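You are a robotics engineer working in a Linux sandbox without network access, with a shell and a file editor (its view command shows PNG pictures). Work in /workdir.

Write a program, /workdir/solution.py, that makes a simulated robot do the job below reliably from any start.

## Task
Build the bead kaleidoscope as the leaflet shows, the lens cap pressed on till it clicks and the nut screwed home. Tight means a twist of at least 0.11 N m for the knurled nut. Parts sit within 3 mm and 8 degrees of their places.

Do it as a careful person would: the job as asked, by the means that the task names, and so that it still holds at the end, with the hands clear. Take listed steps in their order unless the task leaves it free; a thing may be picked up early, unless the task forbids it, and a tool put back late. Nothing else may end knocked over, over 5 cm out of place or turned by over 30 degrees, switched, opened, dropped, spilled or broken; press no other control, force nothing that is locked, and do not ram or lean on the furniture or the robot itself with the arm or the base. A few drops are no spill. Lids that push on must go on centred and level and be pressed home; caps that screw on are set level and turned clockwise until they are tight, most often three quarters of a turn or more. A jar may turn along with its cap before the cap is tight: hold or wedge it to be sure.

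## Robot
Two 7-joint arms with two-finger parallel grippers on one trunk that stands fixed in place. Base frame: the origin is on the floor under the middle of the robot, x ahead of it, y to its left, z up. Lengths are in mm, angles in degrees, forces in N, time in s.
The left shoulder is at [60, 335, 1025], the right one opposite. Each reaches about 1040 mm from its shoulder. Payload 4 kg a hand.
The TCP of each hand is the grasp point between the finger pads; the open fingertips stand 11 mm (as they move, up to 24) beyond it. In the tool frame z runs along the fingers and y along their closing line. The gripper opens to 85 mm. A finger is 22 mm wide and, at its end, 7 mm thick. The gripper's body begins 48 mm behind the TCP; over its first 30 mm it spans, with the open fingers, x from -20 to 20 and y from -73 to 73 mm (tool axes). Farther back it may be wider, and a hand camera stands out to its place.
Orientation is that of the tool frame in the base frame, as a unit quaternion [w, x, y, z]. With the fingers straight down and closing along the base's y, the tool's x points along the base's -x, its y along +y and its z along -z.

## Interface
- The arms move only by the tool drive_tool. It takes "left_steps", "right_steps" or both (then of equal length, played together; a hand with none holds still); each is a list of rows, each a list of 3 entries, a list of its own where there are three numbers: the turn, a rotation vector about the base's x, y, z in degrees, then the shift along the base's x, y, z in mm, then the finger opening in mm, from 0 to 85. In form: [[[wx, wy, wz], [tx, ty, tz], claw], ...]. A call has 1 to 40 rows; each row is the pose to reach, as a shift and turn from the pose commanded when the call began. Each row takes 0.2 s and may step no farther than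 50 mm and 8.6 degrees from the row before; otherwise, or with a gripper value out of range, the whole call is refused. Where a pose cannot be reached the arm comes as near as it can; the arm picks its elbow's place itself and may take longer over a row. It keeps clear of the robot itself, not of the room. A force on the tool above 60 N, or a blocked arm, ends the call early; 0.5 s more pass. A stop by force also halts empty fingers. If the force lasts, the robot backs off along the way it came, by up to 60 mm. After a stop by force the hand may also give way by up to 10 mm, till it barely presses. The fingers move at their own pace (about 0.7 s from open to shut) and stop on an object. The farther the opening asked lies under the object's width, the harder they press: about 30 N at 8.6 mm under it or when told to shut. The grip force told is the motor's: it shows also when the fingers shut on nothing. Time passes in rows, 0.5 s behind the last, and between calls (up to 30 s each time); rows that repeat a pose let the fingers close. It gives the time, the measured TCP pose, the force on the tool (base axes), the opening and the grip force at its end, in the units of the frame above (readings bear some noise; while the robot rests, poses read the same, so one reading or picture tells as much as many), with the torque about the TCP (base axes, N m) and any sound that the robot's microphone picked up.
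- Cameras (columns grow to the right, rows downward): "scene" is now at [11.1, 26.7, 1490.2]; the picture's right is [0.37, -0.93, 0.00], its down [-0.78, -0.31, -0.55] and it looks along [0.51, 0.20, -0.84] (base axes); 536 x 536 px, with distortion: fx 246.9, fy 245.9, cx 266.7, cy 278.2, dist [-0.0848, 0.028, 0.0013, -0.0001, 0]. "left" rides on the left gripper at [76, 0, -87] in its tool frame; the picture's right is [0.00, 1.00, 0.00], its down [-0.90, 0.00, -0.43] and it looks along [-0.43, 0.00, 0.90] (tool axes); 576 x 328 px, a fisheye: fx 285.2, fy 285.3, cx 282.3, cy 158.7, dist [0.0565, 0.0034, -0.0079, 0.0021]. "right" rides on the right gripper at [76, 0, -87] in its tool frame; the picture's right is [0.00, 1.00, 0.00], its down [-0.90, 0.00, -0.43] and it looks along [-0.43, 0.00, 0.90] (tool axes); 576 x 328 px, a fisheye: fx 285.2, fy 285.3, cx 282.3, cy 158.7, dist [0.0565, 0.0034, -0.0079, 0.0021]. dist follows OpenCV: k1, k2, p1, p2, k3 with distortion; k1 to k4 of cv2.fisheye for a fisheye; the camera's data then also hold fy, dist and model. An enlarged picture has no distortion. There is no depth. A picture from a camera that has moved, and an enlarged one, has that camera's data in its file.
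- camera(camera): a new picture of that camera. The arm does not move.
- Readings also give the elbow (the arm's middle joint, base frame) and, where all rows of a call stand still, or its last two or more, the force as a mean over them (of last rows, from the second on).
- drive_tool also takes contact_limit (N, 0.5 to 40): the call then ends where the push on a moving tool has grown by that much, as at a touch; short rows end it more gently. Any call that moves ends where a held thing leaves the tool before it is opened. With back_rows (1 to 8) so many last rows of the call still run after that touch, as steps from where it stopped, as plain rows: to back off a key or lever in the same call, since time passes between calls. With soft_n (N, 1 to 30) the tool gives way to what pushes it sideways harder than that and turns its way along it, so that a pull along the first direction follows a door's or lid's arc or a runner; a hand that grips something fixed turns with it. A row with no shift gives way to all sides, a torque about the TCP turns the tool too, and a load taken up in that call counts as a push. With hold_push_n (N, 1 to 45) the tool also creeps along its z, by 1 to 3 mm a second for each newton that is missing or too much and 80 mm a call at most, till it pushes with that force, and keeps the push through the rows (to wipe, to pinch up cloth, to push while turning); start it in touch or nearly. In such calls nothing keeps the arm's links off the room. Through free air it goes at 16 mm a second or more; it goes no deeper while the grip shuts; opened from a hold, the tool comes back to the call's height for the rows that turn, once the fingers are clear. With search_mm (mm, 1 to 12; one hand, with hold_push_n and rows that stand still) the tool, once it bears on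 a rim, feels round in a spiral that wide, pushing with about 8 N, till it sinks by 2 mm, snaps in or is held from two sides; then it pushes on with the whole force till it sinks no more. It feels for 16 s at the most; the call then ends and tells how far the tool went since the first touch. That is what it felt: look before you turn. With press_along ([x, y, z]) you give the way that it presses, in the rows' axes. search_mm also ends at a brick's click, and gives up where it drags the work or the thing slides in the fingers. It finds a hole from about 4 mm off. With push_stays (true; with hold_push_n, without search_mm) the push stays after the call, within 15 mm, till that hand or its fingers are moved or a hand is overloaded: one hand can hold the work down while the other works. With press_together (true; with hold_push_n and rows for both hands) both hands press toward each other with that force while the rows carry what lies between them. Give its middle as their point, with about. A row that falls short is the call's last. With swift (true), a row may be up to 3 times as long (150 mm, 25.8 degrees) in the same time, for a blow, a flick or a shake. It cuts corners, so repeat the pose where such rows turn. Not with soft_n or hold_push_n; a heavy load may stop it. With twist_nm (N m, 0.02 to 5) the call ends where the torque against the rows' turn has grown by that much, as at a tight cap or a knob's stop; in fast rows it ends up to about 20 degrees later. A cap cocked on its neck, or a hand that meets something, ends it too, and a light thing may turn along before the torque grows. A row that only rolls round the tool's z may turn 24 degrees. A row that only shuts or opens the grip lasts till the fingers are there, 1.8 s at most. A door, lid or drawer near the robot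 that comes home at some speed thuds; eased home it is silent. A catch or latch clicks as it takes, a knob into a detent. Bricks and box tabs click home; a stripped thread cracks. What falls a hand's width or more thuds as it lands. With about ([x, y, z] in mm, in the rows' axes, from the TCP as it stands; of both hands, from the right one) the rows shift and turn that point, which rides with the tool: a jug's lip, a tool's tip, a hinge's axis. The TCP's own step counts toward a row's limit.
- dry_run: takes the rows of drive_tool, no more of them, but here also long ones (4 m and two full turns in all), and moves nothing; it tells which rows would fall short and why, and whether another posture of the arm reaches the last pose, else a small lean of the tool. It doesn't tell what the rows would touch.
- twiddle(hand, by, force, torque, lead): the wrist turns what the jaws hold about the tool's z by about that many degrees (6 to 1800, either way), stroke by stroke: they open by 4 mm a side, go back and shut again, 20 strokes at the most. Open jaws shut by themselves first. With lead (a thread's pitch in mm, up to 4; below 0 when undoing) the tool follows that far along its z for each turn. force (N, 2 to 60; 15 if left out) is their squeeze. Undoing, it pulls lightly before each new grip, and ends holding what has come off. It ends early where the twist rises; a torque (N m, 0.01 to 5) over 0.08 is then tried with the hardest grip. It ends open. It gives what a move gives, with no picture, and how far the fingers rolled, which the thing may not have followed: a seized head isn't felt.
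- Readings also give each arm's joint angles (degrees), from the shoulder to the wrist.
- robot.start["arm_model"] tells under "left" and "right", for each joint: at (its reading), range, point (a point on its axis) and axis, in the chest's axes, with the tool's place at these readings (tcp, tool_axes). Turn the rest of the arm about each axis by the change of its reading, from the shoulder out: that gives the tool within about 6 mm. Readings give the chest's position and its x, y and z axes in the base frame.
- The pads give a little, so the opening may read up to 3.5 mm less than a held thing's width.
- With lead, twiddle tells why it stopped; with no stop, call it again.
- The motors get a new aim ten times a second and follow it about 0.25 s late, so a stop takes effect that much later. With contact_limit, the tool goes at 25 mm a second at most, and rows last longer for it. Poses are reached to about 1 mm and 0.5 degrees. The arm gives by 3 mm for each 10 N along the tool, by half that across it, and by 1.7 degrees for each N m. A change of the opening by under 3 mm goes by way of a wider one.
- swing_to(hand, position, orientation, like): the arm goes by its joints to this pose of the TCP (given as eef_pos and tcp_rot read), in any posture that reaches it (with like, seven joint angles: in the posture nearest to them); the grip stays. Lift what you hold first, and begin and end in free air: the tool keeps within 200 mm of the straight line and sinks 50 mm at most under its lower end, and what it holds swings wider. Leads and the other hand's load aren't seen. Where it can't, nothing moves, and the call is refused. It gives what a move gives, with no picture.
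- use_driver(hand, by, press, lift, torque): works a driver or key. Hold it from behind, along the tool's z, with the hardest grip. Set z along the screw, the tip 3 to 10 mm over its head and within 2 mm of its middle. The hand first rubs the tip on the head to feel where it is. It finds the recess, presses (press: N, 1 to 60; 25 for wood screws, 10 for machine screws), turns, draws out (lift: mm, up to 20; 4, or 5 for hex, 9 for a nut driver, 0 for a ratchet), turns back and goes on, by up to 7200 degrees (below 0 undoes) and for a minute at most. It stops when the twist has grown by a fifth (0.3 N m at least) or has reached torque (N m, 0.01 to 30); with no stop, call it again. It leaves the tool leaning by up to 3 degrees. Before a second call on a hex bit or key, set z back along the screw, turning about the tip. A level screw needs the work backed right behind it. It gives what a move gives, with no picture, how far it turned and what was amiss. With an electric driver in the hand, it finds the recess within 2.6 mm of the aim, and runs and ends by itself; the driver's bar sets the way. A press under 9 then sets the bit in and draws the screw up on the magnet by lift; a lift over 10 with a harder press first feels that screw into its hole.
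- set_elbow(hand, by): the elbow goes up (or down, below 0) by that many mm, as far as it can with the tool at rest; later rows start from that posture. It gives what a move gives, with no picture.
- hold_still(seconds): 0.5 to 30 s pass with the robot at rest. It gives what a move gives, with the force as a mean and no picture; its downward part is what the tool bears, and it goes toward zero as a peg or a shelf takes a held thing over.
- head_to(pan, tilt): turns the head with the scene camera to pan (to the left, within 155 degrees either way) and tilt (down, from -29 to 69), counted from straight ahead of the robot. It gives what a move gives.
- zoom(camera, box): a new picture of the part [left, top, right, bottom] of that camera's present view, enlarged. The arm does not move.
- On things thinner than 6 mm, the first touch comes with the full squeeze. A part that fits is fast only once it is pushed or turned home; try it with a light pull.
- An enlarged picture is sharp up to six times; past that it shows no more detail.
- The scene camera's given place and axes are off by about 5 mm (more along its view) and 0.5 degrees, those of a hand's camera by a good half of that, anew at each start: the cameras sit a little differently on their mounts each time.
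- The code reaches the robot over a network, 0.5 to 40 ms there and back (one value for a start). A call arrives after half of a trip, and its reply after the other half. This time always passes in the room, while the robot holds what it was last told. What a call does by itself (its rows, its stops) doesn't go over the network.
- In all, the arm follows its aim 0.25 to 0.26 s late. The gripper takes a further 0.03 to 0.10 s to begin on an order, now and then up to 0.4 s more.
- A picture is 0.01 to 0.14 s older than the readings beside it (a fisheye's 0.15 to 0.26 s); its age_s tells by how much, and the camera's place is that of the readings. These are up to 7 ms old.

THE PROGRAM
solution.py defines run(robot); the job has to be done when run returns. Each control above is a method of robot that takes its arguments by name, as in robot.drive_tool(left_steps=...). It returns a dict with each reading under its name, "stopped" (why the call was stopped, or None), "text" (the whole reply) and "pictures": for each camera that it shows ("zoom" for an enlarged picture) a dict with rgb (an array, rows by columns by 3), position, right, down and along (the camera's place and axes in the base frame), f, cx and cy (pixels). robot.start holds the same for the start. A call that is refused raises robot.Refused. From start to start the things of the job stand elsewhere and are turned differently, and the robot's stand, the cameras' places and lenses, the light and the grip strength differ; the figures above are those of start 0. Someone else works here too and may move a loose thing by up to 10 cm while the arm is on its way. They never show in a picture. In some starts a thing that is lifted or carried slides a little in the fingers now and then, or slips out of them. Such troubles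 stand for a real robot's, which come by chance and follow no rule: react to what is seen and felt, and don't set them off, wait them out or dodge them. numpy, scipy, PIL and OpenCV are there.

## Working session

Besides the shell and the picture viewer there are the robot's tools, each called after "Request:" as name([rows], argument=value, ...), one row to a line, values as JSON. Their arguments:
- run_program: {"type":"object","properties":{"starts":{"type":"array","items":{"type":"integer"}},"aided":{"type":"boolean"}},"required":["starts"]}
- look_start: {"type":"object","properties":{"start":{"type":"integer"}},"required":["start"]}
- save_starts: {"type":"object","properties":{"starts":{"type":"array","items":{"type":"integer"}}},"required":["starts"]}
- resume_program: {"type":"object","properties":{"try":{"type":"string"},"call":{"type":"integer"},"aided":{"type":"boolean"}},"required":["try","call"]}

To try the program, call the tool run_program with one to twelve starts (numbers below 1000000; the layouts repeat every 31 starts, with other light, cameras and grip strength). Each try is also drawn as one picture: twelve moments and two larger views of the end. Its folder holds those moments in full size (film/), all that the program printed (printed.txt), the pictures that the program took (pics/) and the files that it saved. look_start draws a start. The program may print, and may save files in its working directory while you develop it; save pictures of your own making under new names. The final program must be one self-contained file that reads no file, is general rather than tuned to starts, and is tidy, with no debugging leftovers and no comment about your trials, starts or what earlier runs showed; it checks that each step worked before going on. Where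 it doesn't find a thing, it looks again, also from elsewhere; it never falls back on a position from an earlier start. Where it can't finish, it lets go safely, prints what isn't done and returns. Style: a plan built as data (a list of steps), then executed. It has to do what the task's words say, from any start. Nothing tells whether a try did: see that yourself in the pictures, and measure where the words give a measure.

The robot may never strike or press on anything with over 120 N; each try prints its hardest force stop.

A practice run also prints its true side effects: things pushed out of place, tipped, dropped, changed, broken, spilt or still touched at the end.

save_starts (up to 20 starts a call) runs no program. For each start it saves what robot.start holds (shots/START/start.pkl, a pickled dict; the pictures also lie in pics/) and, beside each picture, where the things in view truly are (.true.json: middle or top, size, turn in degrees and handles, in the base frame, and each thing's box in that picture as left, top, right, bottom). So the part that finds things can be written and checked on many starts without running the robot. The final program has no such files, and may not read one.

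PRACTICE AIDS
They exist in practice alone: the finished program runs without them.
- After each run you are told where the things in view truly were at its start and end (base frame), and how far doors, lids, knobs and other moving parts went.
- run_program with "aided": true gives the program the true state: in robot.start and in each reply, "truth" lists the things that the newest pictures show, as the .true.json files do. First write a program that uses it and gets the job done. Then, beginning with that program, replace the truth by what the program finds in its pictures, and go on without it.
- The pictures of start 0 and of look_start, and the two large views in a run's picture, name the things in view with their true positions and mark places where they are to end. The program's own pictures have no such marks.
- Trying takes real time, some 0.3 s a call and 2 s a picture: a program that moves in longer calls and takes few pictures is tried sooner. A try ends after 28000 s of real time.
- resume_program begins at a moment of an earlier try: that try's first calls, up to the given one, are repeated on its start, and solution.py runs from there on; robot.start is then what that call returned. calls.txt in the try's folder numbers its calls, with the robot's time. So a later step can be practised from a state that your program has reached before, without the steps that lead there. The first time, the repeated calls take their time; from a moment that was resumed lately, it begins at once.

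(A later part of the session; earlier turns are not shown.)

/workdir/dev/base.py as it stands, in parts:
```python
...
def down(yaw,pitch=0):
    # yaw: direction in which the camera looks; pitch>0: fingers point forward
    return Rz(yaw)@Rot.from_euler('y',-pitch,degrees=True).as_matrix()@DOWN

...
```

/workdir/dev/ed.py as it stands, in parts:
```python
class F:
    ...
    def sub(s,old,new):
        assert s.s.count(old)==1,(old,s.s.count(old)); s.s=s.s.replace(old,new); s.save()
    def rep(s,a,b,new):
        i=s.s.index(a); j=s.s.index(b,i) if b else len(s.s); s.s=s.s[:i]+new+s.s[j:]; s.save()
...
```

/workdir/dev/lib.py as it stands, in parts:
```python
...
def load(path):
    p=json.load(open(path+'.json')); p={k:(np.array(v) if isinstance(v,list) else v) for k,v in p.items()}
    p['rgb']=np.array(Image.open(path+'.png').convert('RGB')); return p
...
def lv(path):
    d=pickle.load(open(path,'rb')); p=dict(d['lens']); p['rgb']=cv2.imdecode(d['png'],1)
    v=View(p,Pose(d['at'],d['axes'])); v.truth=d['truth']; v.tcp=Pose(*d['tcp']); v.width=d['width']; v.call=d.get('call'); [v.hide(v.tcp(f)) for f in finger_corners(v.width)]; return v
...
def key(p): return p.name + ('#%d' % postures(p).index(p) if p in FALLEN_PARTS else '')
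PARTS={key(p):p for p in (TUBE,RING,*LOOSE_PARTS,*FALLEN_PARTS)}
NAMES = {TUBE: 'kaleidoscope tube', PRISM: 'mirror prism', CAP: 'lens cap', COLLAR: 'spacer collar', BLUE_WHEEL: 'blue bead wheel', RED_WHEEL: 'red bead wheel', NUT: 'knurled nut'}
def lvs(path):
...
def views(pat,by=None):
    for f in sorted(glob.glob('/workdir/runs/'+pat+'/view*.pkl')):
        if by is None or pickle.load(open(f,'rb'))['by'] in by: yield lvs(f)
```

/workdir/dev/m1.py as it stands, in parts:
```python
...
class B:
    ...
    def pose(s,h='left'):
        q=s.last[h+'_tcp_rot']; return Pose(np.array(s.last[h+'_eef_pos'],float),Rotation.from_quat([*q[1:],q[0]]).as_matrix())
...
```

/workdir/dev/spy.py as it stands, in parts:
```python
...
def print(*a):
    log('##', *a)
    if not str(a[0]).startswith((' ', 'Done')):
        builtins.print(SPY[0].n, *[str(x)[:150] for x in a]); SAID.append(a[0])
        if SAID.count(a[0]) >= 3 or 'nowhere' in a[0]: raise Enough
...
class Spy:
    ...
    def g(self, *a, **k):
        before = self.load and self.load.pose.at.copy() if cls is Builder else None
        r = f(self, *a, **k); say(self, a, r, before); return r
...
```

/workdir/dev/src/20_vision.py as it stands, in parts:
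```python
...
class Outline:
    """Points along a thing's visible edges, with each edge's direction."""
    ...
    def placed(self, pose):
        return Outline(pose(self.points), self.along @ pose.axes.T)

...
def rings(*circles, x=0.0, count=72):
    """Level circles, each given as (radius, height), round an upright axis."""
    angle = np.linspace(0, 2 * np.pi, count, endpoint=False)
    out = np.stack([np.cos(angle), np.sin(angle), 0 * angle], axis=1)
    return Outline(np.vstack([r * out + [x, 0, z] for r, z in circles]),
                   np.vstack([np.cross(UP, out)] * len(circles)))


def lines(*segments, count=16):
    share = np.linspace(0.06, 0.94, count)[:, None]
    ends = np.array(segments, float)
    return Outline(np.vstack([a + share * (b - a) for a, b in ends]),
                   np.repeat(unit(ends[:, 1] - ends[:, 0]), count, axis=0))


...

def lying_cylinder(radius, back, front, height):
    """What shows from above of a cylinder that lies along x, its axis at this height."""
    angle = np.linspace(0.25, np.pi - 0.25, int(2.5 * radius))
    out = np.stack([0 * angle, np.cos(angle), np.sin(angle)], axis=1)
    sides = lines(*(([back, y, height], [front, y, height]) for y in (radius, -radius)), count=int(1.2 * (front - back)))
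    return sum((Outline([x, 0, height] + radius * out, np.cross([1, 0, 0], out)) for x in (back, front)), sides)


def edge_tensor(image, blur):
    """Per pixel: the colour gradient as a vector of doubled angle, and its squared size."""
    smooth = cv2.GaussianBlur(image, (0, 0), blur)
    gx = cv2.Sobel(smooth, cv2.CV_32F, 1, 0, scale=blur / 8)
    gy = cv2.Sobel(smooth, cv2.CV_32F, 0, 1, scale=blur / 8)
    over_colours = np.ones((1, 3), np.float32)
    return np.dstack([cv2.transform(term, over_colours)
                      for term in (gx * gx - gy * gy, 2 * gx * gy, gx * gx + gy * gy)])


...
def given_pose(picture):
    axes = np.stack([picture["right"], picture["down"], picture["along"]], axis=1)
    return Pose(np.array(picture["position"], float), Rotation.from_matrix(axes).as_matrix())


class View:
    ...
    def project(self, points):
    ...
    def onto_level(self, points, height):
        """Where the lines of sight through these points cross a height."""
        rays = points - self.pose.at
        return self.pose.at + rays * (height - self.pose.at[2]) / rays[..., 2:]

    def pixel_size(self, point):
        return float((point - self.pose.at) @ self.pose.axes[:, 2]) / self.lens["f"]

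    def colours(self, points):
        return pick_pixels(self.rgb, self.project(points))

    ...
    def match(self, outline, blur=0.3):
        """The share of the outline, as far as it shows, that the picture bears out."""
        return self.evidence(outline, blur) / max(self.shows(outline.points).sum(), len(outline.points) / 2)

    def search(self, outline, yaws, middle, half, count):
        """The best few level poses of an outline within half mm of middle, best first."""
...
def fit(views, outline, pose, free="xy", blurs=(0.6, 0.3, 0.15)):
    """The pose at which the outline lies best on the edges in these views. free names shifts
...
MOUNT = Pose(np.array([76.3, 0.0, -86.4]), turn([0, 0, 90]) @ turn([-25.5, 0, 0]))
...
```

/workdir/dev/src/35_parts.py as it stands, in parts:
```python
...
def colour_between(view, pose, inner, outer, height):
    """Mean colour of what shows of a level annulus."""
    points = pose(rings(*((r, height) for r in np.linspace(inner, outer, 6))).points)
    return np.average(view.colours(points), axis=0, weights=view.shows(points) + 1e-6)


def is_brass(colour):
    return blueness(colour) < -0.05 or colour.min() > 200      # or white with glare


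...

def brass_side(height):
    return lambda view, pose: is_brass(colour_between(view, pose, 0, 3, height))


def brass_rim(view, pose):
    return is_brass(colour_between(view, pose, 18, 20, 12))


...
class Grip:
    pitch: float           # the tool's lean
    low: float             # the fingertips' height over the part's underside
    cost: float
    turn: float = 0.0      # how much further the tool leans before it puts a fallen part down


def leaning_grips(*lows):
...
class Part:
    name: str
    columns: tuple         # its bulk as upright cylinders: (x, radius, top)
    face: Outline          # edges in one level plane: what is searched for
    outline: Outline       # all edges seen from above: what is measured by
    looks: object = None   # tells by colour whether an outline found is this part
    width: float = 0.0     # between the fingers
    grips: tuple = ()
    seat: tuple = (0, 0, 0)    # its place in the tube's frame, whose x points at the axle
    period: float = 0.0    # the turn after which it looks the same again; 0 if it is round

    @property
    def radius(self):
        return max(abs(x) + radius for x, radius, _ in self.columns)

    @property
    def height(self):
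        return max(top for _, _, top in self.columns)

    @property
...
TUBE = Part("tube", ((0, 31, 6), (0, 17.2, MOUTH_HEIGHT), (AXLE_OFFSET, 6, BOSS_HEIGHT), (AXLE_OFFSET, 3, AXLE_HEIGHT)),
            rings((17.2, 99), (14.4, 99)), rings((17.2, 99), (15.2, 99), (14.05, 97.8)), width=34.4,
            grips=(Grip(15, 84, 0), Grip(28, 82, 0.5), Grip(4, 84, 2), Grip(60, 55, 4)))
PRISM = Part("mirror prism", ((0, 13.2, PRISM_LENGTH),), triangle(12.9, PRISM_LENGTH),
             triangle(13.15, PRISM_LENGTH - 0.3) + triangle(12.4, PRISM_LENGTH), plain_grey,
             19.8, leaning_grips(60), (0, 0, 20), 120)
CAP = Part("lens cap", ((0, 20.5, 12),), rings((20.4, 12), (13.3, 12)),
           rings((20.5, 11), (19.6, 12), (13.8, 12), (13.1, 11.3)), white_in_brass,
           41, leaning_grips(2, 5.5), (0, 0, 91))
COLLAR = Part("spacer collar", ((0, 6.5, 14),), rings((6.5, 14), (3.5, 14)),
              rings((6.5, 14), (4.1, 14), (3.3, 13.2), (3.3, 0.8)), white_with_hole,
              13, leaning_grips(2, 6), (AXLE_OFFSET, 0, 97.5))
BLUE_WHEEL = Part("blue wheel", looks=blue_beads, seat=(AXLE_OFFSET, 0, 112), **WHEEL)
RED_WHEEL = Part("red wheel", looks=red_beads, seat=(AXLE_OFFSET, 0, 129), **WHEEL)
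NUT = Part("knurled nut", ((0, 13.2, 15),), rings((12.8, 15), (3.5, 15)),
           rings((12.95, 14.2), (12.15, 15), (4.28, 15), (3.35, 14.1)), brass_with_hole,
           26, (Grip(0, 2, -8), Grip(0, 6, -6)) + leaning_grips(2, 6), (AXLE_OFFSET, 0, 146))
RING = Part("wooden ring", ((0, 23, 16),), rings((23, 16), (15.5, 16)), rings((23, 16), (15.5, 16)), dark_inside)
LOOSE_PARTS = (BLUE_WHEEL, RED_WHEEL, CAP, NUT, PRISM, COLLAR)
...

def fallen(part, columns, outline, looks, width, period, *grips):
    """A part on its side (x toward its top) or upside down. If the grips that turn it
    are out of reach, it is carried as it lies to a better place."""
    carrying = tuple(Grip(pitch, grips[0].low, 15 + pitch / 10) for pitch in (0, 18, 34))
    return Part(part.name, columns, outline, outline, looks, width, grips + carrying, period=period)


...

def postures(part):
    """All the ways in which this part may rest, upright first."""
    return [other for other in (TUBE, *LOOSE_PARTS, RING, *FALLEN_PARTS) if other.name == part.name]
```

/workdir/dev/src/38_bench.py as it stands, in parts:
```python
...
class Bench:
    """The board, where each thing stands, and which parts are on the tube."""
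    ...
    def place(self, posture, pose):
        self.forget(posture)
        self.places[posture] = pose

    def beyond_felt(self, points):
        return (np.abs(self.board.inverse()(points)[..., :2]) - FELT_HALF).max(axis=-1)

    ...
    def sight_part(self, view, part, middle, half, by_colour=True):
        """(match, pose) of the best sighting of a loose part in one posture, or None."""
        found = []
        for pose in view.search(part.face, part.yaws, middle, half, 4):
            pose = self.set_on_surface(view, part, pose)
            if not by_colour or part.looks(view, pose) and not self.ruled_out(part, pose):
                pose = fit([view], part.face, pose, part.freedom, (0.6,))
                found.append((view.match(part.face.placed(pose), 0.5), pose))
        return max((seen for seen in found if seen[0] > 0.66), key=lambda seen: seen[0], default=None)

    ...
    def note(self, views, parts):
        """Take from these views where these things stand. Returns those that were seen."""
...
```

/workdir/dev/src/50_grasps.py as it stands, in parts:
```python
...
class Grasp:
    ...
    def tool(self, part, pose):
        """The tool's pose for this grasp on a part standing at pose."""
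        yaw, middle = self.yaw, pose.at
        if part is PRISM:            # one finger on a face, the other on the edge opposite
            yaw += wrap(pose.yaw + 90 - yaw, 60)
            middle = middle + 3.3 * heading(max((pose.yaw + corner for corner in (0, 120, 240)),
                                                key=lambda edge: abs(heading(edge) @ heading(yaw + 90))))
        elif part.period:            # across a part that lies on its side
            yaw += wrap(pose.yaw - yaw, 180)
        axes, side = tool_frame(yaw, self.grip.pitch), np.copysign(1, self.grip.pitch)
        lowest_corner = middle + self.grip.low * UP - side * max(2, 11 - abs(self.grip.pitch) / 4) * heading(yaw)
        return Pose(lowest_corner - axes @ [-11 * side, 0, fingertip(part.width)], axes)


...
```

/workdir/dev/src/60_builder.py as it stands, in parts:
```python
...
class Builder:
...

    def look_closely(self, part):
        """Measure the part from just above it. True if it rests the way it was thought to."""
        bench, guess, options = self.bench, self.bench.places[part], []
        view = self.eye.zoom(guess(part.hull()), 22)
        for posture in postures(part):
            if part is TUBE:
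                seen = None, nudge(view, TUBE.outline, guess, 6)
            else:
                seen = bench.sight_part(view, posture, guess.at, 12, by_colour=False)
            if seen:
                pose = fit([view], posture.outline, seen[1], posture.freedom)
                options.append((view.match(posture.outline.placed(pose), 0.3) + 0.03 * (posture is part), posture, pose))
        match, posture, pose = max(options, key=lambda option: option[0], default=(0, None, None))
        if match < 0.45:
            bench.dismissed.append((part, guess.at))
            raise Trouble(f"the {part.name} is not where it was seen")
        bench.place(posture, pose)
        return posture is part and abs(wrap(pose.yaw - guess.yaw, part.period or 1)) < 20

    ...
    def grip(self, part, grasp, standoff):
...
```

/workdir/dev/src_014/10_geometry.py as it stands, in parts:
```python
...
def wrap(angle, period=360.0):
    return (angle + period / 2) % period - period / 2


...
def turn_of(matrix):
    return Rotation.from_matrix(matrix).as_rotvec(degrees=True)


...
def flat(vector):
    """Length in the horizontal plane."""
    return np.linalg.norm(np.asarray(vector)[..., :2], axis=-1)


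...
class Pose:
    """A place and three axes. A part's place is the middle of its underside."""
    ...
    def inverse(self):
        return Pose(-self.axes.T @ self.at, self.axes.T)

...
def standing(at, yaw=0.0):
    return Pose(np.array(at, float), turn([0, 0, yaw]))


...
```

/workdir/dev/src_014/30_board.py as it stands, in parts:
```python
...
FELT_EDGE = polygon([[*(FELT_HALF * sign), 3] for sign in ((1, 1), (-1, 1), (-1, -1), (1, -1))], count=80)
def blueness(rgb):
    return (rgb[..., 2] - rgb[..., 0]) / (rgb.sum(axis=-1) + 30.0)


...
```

View /workdir/pics/m.png

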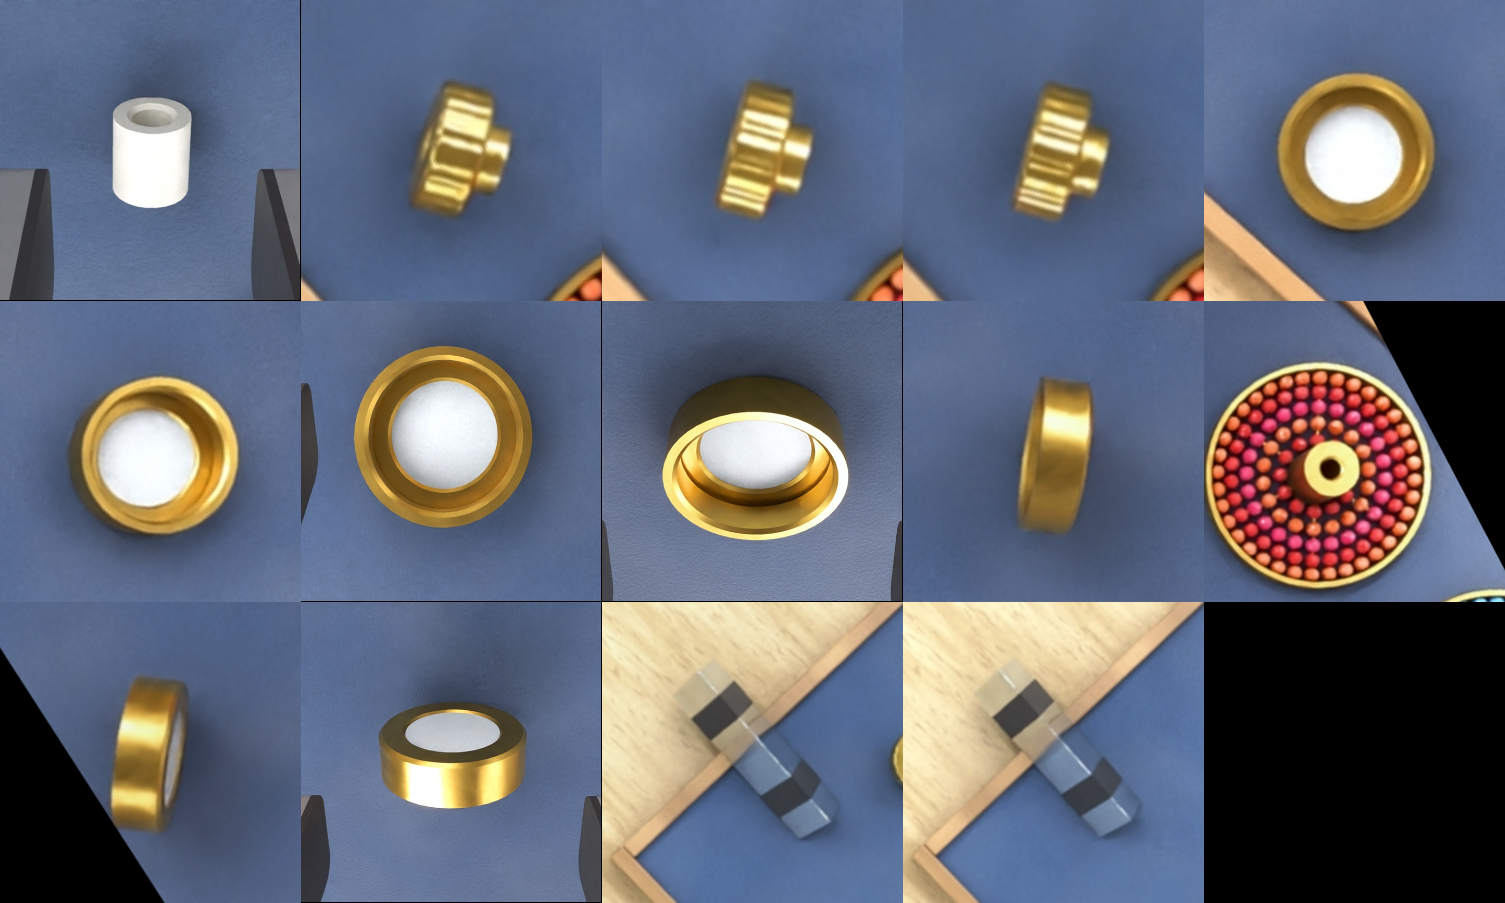

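```bash
cd /workdir/dev; cat > t7.py <<'E'
from lib import *
import cProfile,pstats
def inview(v,c):
    u=v.project(np.array([c]))[0]; return (u>20).all() and (u<v.rgb.shape[0]-20).all()
def arcs(r,xs,h,lo=.25):
    angle=np.linspace(lo,np.pi-lo,int(2.5*r)); out=np.stack([0*angle,np.cos(angle),np.sin(angle)],1)
    return sum((Outline([x,0,h]+r*out,np.cross([1,0,0],out)) for x in xs[1:]),Outline([xs[0],0,h]+r*out,np.cross([1,0,0],out)))
def sides(r,a,b,h,n): return lines(*(([a,y,h],[b,y,h]) for y in (r,-r)),count=n)
M={'a':lying_cylinder(12.9,-2.5,7.5,13)+lying_cylinder(7,-7.5,-2.5,13),
   'b':lying_cylinder(12.9,-2.5,7.5,13)+arcs(7,[-7.5],13)+sides(7,-7.5,-2.5,13,8),
   'c':arcs(12.4,[-2.5,7.5],13)+sides(12.9,-2.5,7.5,13,20)+arcs(7,[-7.5],13)+sides(7,-7.5,-2.5,13,10)}
for v in views('015_start0'):
    if 84<=v.call<=140:
        t=v.truth['knurled nut']
        if inview(v,t['centre']):
            print(v.call,(v.pose.at-t['centre']).round(),end=' ')
            for k,o in M.items():
                print(k,[ (round(p.yaw),*[round(float(v.match(o.placed(fit([v],o,p,'xyc',(.6,))),b)),2) for b in (.5,1.)]) for ys in (range(150,190,6),range(-30,10,6)) for p in v.search(o,ys,np.array([*t['centre'][:2],739]),8,1)],end=' ')
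            print(blueness(colour_between(v,standing([*t['centre'][:2],739]),0,3,26)))
E
python3 t7.py; for s in 3 0; do grep " res " ../runs/015_start$s/trace.txt | sed 's/.*\[//; s/\]//' | python3 -c "
import sys,numpy as np
a=np.array([[float(x) for x in l.split()] for l in sys.stdin]); print(len(a),a.mean(0),a.std(0),[np.corrcoef(a[1:,i],a[:-1,i])[0,1].round(2) for i in range(3)]); print(a[20:34,:2].tolist())"; done
```

```text
86 [-61. -21. 403.] a [(162, 0.5, 0.44), (-12, 0.45, 0.43)] b [(168, 0.53, 0.47), (-12, 0.44, 0.38)] c [(168, 0.59, 0.52), (-12, 0.48, 0.42)] -0.15483254
92 [ -3.  76. 403.] a [(168, 0.56, 0.5), (-12, 0.57, 0.54)] b [(168, 0.61, 0.55), (-12, 0.5, 0.47)] c [(168, 0.65, 0.6), (-12, 0.52, 0.49)] -0.27697462
98 [ -2.  73. 403.] a [(168, 0.57, 0.52), (-12, 0.55, 0.53)] b [(168, 0.61, 0.56), (-12, 0.49, 0.45)] c [(168, 0.66, 0.61), (-12, 0.51, 0.47)] -0.2582172
105 [ -4.  72. 403.] a [(162, 0.57, 0.5), (-12, 0.56, 0.53)] b [(162, 0.61, 0.56), (-12, 0.5, 0.45)] c [(162, 0.64, 0.59), (-18, 0.51, 0.47)] -0.27234852
111 [ -3.  72. 403.] a [(168, 0.55, 0.48), (-12, 0.56, 0.53)] b [(168, 0.6, 0.54), (-12, 0.49, 0.44)] c [(168, 0.64, 0.59), (-12, 0.53, 0.48)] -0.26159385
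117 [ -3.  72. 403.] a [(162, 0.57, 0.51), (-12, 0.59, 0.56)] b [(162, 0.62, 0.57), (-12, 0.53, 0.48)] c [(168, 0.67, 0.61), (-12, 0.55, 0.5)] -0.25632828
124 [ -2.  73. 403.] a [(168, 0.54, 0.49), (-12, 0.58, 0.54)] b [(162, 0.6, 0.55), (-12, 0.5, 0.45)] c [(162, 0.65, 0.6), (-12, 0.52, 0.48)] -0.28417492
130 [ -4.  73. 402.] a [(162, 0.58, 0.5), (-12, 0.6, 0.55)] b [(162, 0.62, 0.56), (-12, 0.53, 0.47)] c [(162, 0.68, 0.62), (-12, 0.57, 0.51)] -0.27069774
136 [ -2.  73. 405.] a [(168, 0.56, 0.51), (-12, 0.58, 0.55)] b [(168, 0.61, 0.56), (-12, 0.5, 0.46)] c [(168, 0.64, 0.6), (-12, 0.54, 0.49)] -0.28396815
178 [-0.16292135 -0.03707865 -0.08932584] [0.45242965 0.40262677 0.43659638] [np.float64(0.52), np.float64(0.37), np.float64(0.39)]
[[-0.3, -0.4], [0.0, -0.1], [0.2, 0.0], [-0.2, -0.0], [0.3, -0.2], [0.4, -0.2], [0.3, -0.3], [0.2, -0.3], [0.9, -0.6], [0.3, -1.0], [0.0, 0.0], [0.1, -0.7], [-0.3, -0.6], [0.6, 0.2]]
93 [-0.13655914 -0.40645161 -0.04946237] [0.60049889 0.8305726  0.69089682] [np.float64(0.09), np.float64(0.42), np.float64(0.35)]
[[-0.7, -1.6], [-0.6, 0.2], [-0.3, -0.0], [-0.5, -0.3], [-0.2, -0.6], [0.0, -0.5], [0.0, -0.6], [-0.7, -0.1], [-0.0, -1.4], [-0.1, 0.1], [-0.3, -0.4], [-0.2, -1.4], [-0.6, -0.9], [-0.7, 1.4]]
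```

```bash
cd /workdir/dev; cat > t7.py <<'E'
from lib import *
for run in ('015_start3','015_start0','014_start1'):
    a=[]
    for f in sorted(glob.glob('/workdir/runs/'+run+'/view*.pkl')):
        d=pickle.load(open(f,'rb')); tcp=Pose(*d['tcp']); g=given_pose(d['lens'])*MOUNT.inverse()
        a.append([*(g.at-tcp.at),*turn_of(g.axes@tcp.axes.T)])
    a=np.array(a); print(run,a.mean(0),a.std(0))
# repeatability of a still part's measured place, relative to the camera pose
for P,run,rng in ((PRISM,'015_start3',(16,230)),):
    a=[]
    for v in views(run,['overlook']):
        if rng[0]<=v.call<=rng[1]:
            L=postures(P)[1]; p=fit([v],L.face,standing([452.7,434.3,739.1],131),'xyc',(.6,.3)); a.append([*p.at[:2],*v.tcp.at[:2]])
    print(np.array(a).std(0)); print(np.array(a)[:8])
E
python3 t7.py
```

```text
015_start3 [ 1.01  0.5   1.08  0.    0.02 -0.04] [0.2  0.15 0.18 0.04 0.04 0.05]
015_start0 [-1.04 -0.87  1.16 -0.04 -0.   -0.05] [0.15 0.17 0.13 0.04 0.04 0.05]
014_start1 [-1.29 -0.54  1.21 -0.01 -0.08  0.02] [0.15 0.17 0.16 0.05 0.05 0.04]
[0.22 0.27 0.55 0.47]
[[452.5  434.33 385.   370.5 ]
 [452.94 434.33 385.2  370.7 ]
 [452.87 435.01 385.7  371.3 ]
 [452.66 434.26 385.6  371.7 ]
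 [452.66 434.21 385.6  370.9 ]
 [453.18 434.35 385.2  371.3 ]
 [452.65 434.39 385.6  372.2 ]
 [453.06 434.02 384.8  371.3 ]]
```

```bash
cd /workdir/dev; python3 - <<'E'
from ed import F
f=F('src/20_vision.py')
f.rep('def lying_cylinder(','def edge_tensor','''def lying_cylinder(radius, height, sides, ends):
    """What shows from above of a cylinder that lies along x: its sides from one x to another, and its ends."""
    angle = np.linspace(0.25, np.pi - 0.25, int(2.5 * radius))
    out = np.stack([0 * angle, np.cos(angle), np.sin(angle)], axis=1)
    straight = lines(*([[x, y, height] for x in sides] for y in (radius, -radius)), count=int(2 * np.ptp(sides)))
    return sum((Outline([x, 0, height] + 0.96 * radius * out, np.cross([1, 0, 0], out)) for x in ends), straight)


''')
f=F('src/35_parts.py')
f.sub('''    return blueness(colour) < -0.05 or colour.min() > 200      # or white with glare''','''    return blueness(colour) < -0.05 and colour[1] > 0.6 * colour[0] or colour.min() > 200      # or white with glare''')
f.rep('def brass_side(','def brass_rim','''def brass_side(radius):
    def looks(view, pose):
        strip = view.colours(pose([[1, radius * np.cos(a), radius * (1 + np.sin(a))] for a in np.linspace(0.7, 2.44, 12)]))
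        return blueness(strip.mean(axis=0)) < -0.18 and all(map(is_brass, strip[::3]))
    return looks


''')
f.sub('''    turn: float = 0.0      # how much further the tool leans before it puts a fallen part down
''','''    turn: float = 0.0      # how much further the tool leans before it puts a fallen part down
    along: float = 0.0     # how far from its middle a lying part is gripped
''')
f.sub('''0 if it is round
''','''0 if it is round
    enough: float = 0.66   # the share of its face that must show in a picture
''')
f.rep('def fallen(','def postures','''def fallen(part, columns, outline, looks, width, period, righting, enough=0.66):
    """A part on its side (x toward its top) or upside down. If the righting grip
    is out of reach, it is first carried as it lies to a better place."""
    carrying = tuple(Grip(pitch, righting.low + higher, 15 + pitch / 10 + higher + abs(along) / 10, along=along)
                     for pitch in (0, 18, 34) for higher in (0, 4) for along in (0, 20, -20)[:len(columns)])
    return Part(part.name, columns, outline, outline, looks, width, (righting, *carrying), period=period, enough=enough)


BANDS = lines(*(([x, y, 0], [x, 0, 19.8]) for x in (-27, -15, 15, 27) for y in (-11.4, 11.4)),
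              *(([x, y, 0], [x + 12, y, 0]) for x in (-27, 15) for y in (-11.4, 11.4)))
FALLEN_PARTS = (
    fallen(PRISM, tuple((x, 11.5, 20) for x in range(-28, 29, 14)), BANDS, dark_bands, 20, 180, Grip(-18, 0.5, 0, 90)),
    fallen(COLLAR, ((0, 7.5, 13),), lying_cylinder(6.5, 6.5, (-7, 7), (-7, 7)), white_side, 13, 180, Grip(0, 1.5, 0, 70)),
    fallen(NUT, ((0, 13.2, 26),), lying_cylinder(12.9, 13, (-2.5, 7.5), (-2.5, 7.5))
           + lying_cylinder(7, 13, (-7.5, -2.5), (-7.5,)), brass_side(13), 26, 360, Grip(0, 7, 0, 72), 0.52),
    fallen(NUT, NUT.columns, rings((12.95, 9.2), (12.15, 10), (7, 15), (4.28, 15), (3.35, 14.1)),
           brass_with_hole, 26, 0, Grip(-18, 2, 0, 90), 0.55),
    fallen(CAP, ((0, 20.5, 41),), lying_cylinder(20.5, 20.5, (-6, 6), (-6, 6)), brass_side(20.5), 41, 180,
           Grip(0, 14, 0, 70), 0.58),
    fallen(CAP, CAP.columns, rings((20.5, 11.5), (18.6, 12), (17.5, 11)), brass_rim, 41, 0, Grip(-18, 2, 0, 90)),
    *(fallen(wheel, ((0, 38, 17),), rings((38, 17), (36, 17)), wheel.looks, 76, 0, Grip(-28, 8, 0, 103))
      for wheel in (BLUE_WHEEL, RED_WHEEL)))


''')
f=F('src/38_bench.py')
f.sub("if seen[0] > 0.66)","if seen[0] > part.enough)")
f=F('src/50_grasps.py')
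f.sub('''            yaw += wrap(pose.yaw - yaw, 180)
''','''            yaw += wrap(pose.yaw - yaw, 180)
            middle = pose([self.grip.along, 0, 0])
''')
E
cat > t8.py <<'E'
from lib import *
# close looks: all postures
for run in ('015_start5','014_start6','015_start0','014_start5','014_start0'):
  for v in views(run,['look_closely']):
    b=v.bench; best=min(b.places,key=lambda p:flat(b.places[p].at-v.tcp([0,0,25])) + 50*(p in (TUBE,RING)))
    if best.name not in ('lens cap','knurled nut','blue wheel','spacer collar') or best is TUBE: continue
    o=[]
    for P in postures(best):
        t0=time.time(); s=b.sight_part(v,P,b.places[best].at,12,False)
        if s: p=fit([v],P.outline,s[1],P.freedom); o.append('%d: %.2f %.2f y%d'%(postures(best).index(P),s[0],v.match(P.outline.placed(p),.3),p.yaw))
        o.append('(%.1fs)'%(time.time()-t0))
    print(run[-6:],v.call,best.name,'tilt',v.truth[NAMES[postures(best)[0]]]['tilt'],*o)
E
python3 t8.py
cat > t9.py <<'E'
from lib import *
# false positives of fallen postures in survey views, true parts masked
n=0
for d in sorted(glob.glob('data/sv*'))[int(sys.argv[1])::2]:
    vs=[lv(f) for f in sorted(glob.glob(d+'/view*.pkl'))][:4:2]
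    B=Bench(Pose(*pickle.load(open(d+'/board.pkl','rb')))); B.board=fit(vs,FELT_EDGE,B.board,'xyzc',(8,4,2,1,.5)); B.note(vs,[TUBE,*LOOSE_PARTS,RING])
    for v in vs:
        middle = v.onto_level(v.pose([0, 0, 100]), 739); half = 0.6 * v.pixel_size(middle) * v.rgb.shape[0]
        for P in FALLEN_PARTS:
            s=B.sight_part(v,P,middle,half)
            if s: print(d,key(P),round(float(s[0]),2),s[1].at.round(),'felt',B.beyond_felt(s[1].at).round(),min((int(flat(s[1].at-np.array(t['centre']))),k) for k,t in v.truth.items()),flush=True)
E
(python3 t9.py 0 & python3 t9.py 1; wait)
```

```text
start5 17 lens cap tilt 0 0: 0.97 0.95 y0 (0.3s) (0.4s) (0.0s)
start5 33 lens cap tilt 180 (0.0s) (0.1s) (0.0s)
start5 43 lens cap tilt 180 0: 0.99 0.66 y0 (0.2s) (0.1s) 2: 0.93 0.92 y0 (0.1s)
start5 48 lens cap tilt 180 (0.1s) (0.3s) 2: 0.87 0.92 y0 (0.1s)
start5 64 lens cap tilt 90 (0.1s) (0.2s) (0.0s)
start5 71 lens cap tilt 90 (0.1s) 1: 0.77 0.72 y171 (0.3s) (0.1s)
start5 89 lens cap tilt 0 0: 0.99 0.92 y0 (0.3s) (0.2s) (0.0s)
start6 53 lens cap tilt 0 0: 0.99 0.93 y0 (0.3s) (0.2s) (0.1s)
start6 85 spacer collar tilt 0 0: 1.00 0.97 y0 (0.2s) (0.1s)
start6 104 blue wheel tilt 0 0: 0.98 0.87 y0 (0.2s) (0.0s)
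start6 156 knurled nut tilt 0 0: 0.94 0.88 y0 (0.2s) 1: 0.53 0.53 y32 (0.5s) (0.0s)
start6 172 knurled nut tilt 180 0: 0.94 0.75 y0 (0.4s) (0.3s) 2: 0.74 0.78 y0 (0.0s)
start0 17 spacer collar tilt 0 0: 0.94 0.67 y0 (0.3s) 1: 0.79 0.72 y97 (0.1s)
start0 33 spacer collar tilt 90 (0.2s) 1: 0.93 0.95 y165 (0.2s)
start0 49 spacer collar tilt 180 (0.0s) (0.0s)
start0 56 spacer collar tilt 180 0: 1.00 0.96 y0 (0.2s) (0.1s)
start0 73 knurled nut tilt 0 0: 0.89 0.84 y0 (0.3s) (0.2s) (0.0s)
start5 56 lens cap tilt 0 0: 0.99 0.91 y0 (0.4s) (0.2s) (0.0s)
start5 83 spacer collar tilt 0 0: 1.00 0.97 y0 (0.2s) (0.1s)
start5 110 blue wheel tilt 0 0: 0.92 0.91 y0 (0.2s) 1: 0.72 0.50 y0 (0.0s)
start5 148 knurled nut tilt 0 0: 0.90 0.87 y0 (0.4s) (0.2s) (0.0s)
start0 53 lens cap tilt 0 0: 0.99 0.95 y0 (0.2s) (0.1s) (0.0s)
start0 78 spacer collar tilt 0 0: 1.00 0.96 y0 (0.2s) (0.1s)
start0 97 blue wheel tilt 0 0: 0.96 0.91 y0 (0.2s) (0.0s)
start0 135 knurled nut tilt 0 0: 0.94 0.89 y0 (0.3s) 1: 0.53 0.47 y-42 (0.4s) 2: 0.56 0.50 y0 (0.0s)
data/sv11 spacer collar#1 0.73 [667. 597. 729.] felt 73.0 (196, 'kaleidoscope tube')
data/sv11 lens cap#1 0.6 [618. 444. 738.] felt -69.0 (85, 'kaleidoscope tube')
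data/sv10 lens cap#1 0.58 [609. 441. 739.] felt -69.0 (137, 'mirror prism')
data/sv10 lens cap#2 0.68 [609. 445. 739.] felt -67.0 (138, 'mirror prism')
data/sv11 red wheel#1 0.86 [585. 354. 738.] felt -91.0 (5, 'red bead wheel')
data/sv10 knurled nut#2 0.74 [752. 257. 739.] felt -93.0 (1, 'knurled nut')
data/sv11 lens cap#2 0.81 [694. 452. 738.] felt -9.0 (49, 'kaleidoscope tube')
data/sv11 blue wheel#1 0.72 [713. 145. 738.] felt -37.0 (5, 'blue bead wheel')
data/sv11 red wheel#1 0.94 [591. 349. 738.] felt -92.0 (4, 'red bead wheel')
data/sv10 lens cap#2 0.89 [583. 278. 739.] felt -46.0 (19, 'kaleidoscope tube')
data/sv10 blue wheel#1 0.92 [837. 214. 739.] felt -52.0 (5, 'blue bead wheel')
data/sv10 red wheel#1 0.78 [681. 167. 739.] felt -39.0 (0, 'red bead wheel')
data/sv13 spacer collar#1 0.68 [600. 375. 737.] felt -122.0 (1, 'spacer collar')
data/sv13 knurled nut#1 0.57 [593. 424. 737.] felt -93.0 (4, 'knurled nut')
data/sv13 knurled nut#2 0.75 [591. 425. 737.] felt -94.0 (2, 'knurled nut')
data/sv12 lens cap#1 0.65 [620. 416. 741.] felt -69.0 (57, 'spacer collar')
data/sv12 lens cap#2 0.7 [674. 383. 741.] felt -59.0 (0, 'lens cap')
data/sv13 lens cap#1 0.64 [595. 457. 737.] felt -67.0 (32, 'knurled nut')
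data/sv13 lens cap#2 0.91 [348. 527. 728.] felt 107.0 (24, 'kaleidoscope tube')
data/sv12 knurled nut#2 0.71 [708. 298. 741.] felt -101.0 (2, 'knurled nut')
data/sv12 lens cap#2 0.88 [606. 256. 741.] felt -46.0 (17, 'kaleidoscope tube')
data/sv12 blue wheel#1 0.92 [855. 209. 741.] felt -61.0 (4, 'blue bead wheel')
data/sv12 red wheel#1 0.86 [721. 146. 741.] felt -39.0 (0, 'red bead wheel')
data/sv13 lens cap#2 0.87 [514. 315. 737.] felt -20.0 (0, 'lens cap')
data/sv13 blue wheel#1 0.95 [795. 261. 737.] felt -69.0 (5, 'blue bead wheel')
data/sv13 red wheel#1 0.81 [675. 217. 737.] felt -62.0 (0, 'red bead wheel')
data/sv15 spacer collar#1 0.75 [627. 358. 740.] felt -123.0 (25, 'kaleidoscope tube')
data/sv14 lens cap#1 0.69 [673. 427. 740.] felt -36.0 (3, 'lens cap')
data/sv14 lens cap#2 0.73 [676. 427. 740.] felt -34.0 (0, 'lens cap')
data/sv15 lens cap#2 0.69 [621. 441. 740.] felt -69.0 (75, 'mirror prism')
data/sv14 spacer collar#1 0.75 [667. 285. 740.] felt -101.0 (19, 'kaleidoscope tube')
data/sv14 knurled nut#1 0.52 [668. 365. 740.] felt -85.0 (3, 'knurled nut')
data/sv14 lens cap#2 0.94 [693. 291. 740.] felt -123.0 (15, 'kaleidoscope tube')
data/sv14 blue wheel#1 0.84 [848. 218. 740.] felt -61.0 (2, 'blue bead wheel')
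data/sv14 red wheel#1 0.8 [748. 141. 740.] felt -51.0 (1, 'red bead wheel')
data/sv15 lens cap#2 0.92 [626. 364. 740.] felt -120.0 (31, 'kaleidoscope tube')
data/sv15 blue wheel#1 0.96 [861. 234. 740.] felt -47.0 (5, 'blue bead wheel')
data/sv15 red wheel#1 0.93 [754. 195. 740.] felt -96.0 (4, 'red bead wheel')
data/sv19 spacer collar#1 0.67 [543. 290. 739.] felt -16.0 (0, 'spacer collar')
data/sv19 knurled nut#2 0.72 [519. 389. 739.] felt -70.0 (1, 'knurled nut')
data/sv19 lens cap#1 0.67 [621. 443. 739.] felt -66.0 (71, 'kaleidoscope tube')
data/sv19 spacer collar#1 0.67 [543. 291. 739.] felt -17.0 (1, 'spacer collar')
data/sv17 knurled nut#1 0.53 [777. 281. 738.] felt -71.0 (5, 'knurled nut')
data/sv17 knurled nut#2 0.74 [775. 279. 738.] felt -74.0 (2, 'knurled nut')
data/sv17 blue wheel#1 0.87 [742. 141. 738.] felt -52.0 (5, 'blue bead wheel')
data/sv17 red wheel#1 0.91 [635. 268. 738.] felt -65.0 (2, 'red bead wheel')
data/sv19 blue wheel#1 0.82 [749. 127. 739.] felt -47.0 (4, 'blue bead wheel')
data/sv19 red wheel#1 0.94 [735. 310. 739.] felt -80.0 (3, 'red bead wheel')
data/sv3 mirror prism#1 0.88 [453. 434. 738.] felt -4.0 (3, 'mirror prism')
data/sv3 spacer collar#1 0.74 [627. 368. 738.] felt -97.0 (1, 'spacer collar')
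data/sv3 knurled nut#2 0.75 [520. 430. 738.] felt -53.0 (2, 'knurled nut')
data/sv3 lens cap#2 0.68 [610. 434. 738.] felt -64.0 (67, 'spacer collar')
data/sv5 lens cap#2 0.67 [606. 435. 738.] felt -67.0 (67, 'spacer collar')
data/sv3 spacer collar#1 0.68 [623. 369. 738.] felt -99.0 (1, 'spacer collar')
data/sv3 knurled nut#1 0.76 [719. 402. 738.] felt -7.0 (53, 'kaleidoscope tube')
data/sv5 knurled nut#2 0.7 [642. 171. 738.] felt -6.0 (2, 'knurled nut')
data/sv3 lens cap#2 0.97 [720. 394. 738.] felt -12.0 (46, 'kaleidoscope tube')
data/sv3 blue wheel#1 0.97 [818. 200. 738.] felt -62.0 (7, 'blue bead wheel')
data/sv3 red wheel#1 0.88 [722. 110. 738.] felt -42.0 (2, 'red bead wheel')
data/sv5 lens cap#2 0.93 [681. 446. 738.] felt -9.0 (42, 'kaleidoscope tube')
data/sv5 blue wheel#1 0.96 [836. 224. 738.] felt -63.0 (6, 'blue bead wheel')
data/sv5 red wheel#1 0.97 [778. 297. 738.] felt -55.0 (5, 'red bead wheel')
data/sv6 spacer collar#1 0.72 [627. 619. 731.] felt 63.0 (104, 'spacer collar')
data/sv7 knurled nut#1 0.56 [595. 363. 739.] felt -102.0 (5, 'knurled nut')
data/sv7 knurled nut#2 0.74 [593. 363. 739.] felt -101.0 (3, 'knurled nut')
data/sv6 lens cap#2 0.68 [669. 457. 740.] felt -22.0 (4, 'lens cap')
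data/sv6 red wheel#1 0.88 [477. 419. 740.] felt -61.0 (1, 'red bead wheel')
data/sv7 lens cap#1 0.59 [620. 442. 739.] felt -70.0 (47, 'spacer collar')
data/sv6 knurled nut#1 0.54 [664. 385. 740.] felt -78.0 (4, 'knurled nut')
data/sv6 knurled nut#2 0.74 [663. 382. 740.] felt -80.0 (2, 'knurled nut')
data/sv7 knurled nut#2 0.78 [592. 368. 739.] felt -104.0 (4, 'knurled nut')
data/sv6 lens cap#1 0.72 [568. 378. 740.] felt -96.0 (30, 'kaleidoscope tube')
data/sv6 lens cap#2 0.95 [568. 379. 740.] felt -97.0 (30, 'kaleidoscope tube')
data/sv7 lens cap#2 0.95 [725. 437. 739.] felt 1.0 (45, 'kaleidoscope tube')
data/sv6 blue wheel#1 0.96 [802. 254. 740.] felt -60.0 (4, 'blue bead wheel')
data/sv7 blue wheel#1 0.97 [850. 222. 739.] felt -54.0 (3, 'blue bead wheel')
data/sv7 red wheel#1 0.94 [764. 138. 739.] felt -56.0 (5, 'red bead wheel')
data/sv9 lens cap#1 0.61 [591. 478. 740.] felt -70.0 (51, 'lens cap')
data/sv9 knurled nut#1 0.61 [690. 455. 740.] felt -16.0 (5, 'knurled nut')
data/sv9 knurled nut#2 0.73 [690. 454. 740.] felt -16.0 (5, 'knurled nut')
data/sv9 lens cap#1 0.66 [628.  91. 731.] felt 68.0 (136, 'spacer collar')
data/sv9 lens cap#2 0.93 [760. 172. 740.] felt -36.0 (28, 'kaleidoscope tube')
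data/sv9 blue wheel#1 0.87 [808. 251. 740.] felt -60.0 (2, 'blue bead wheel')
data/sv9 red wheel#1 0.88 [628. 282. 740.] felt -65.0 (4, 'red bead wheel')
```

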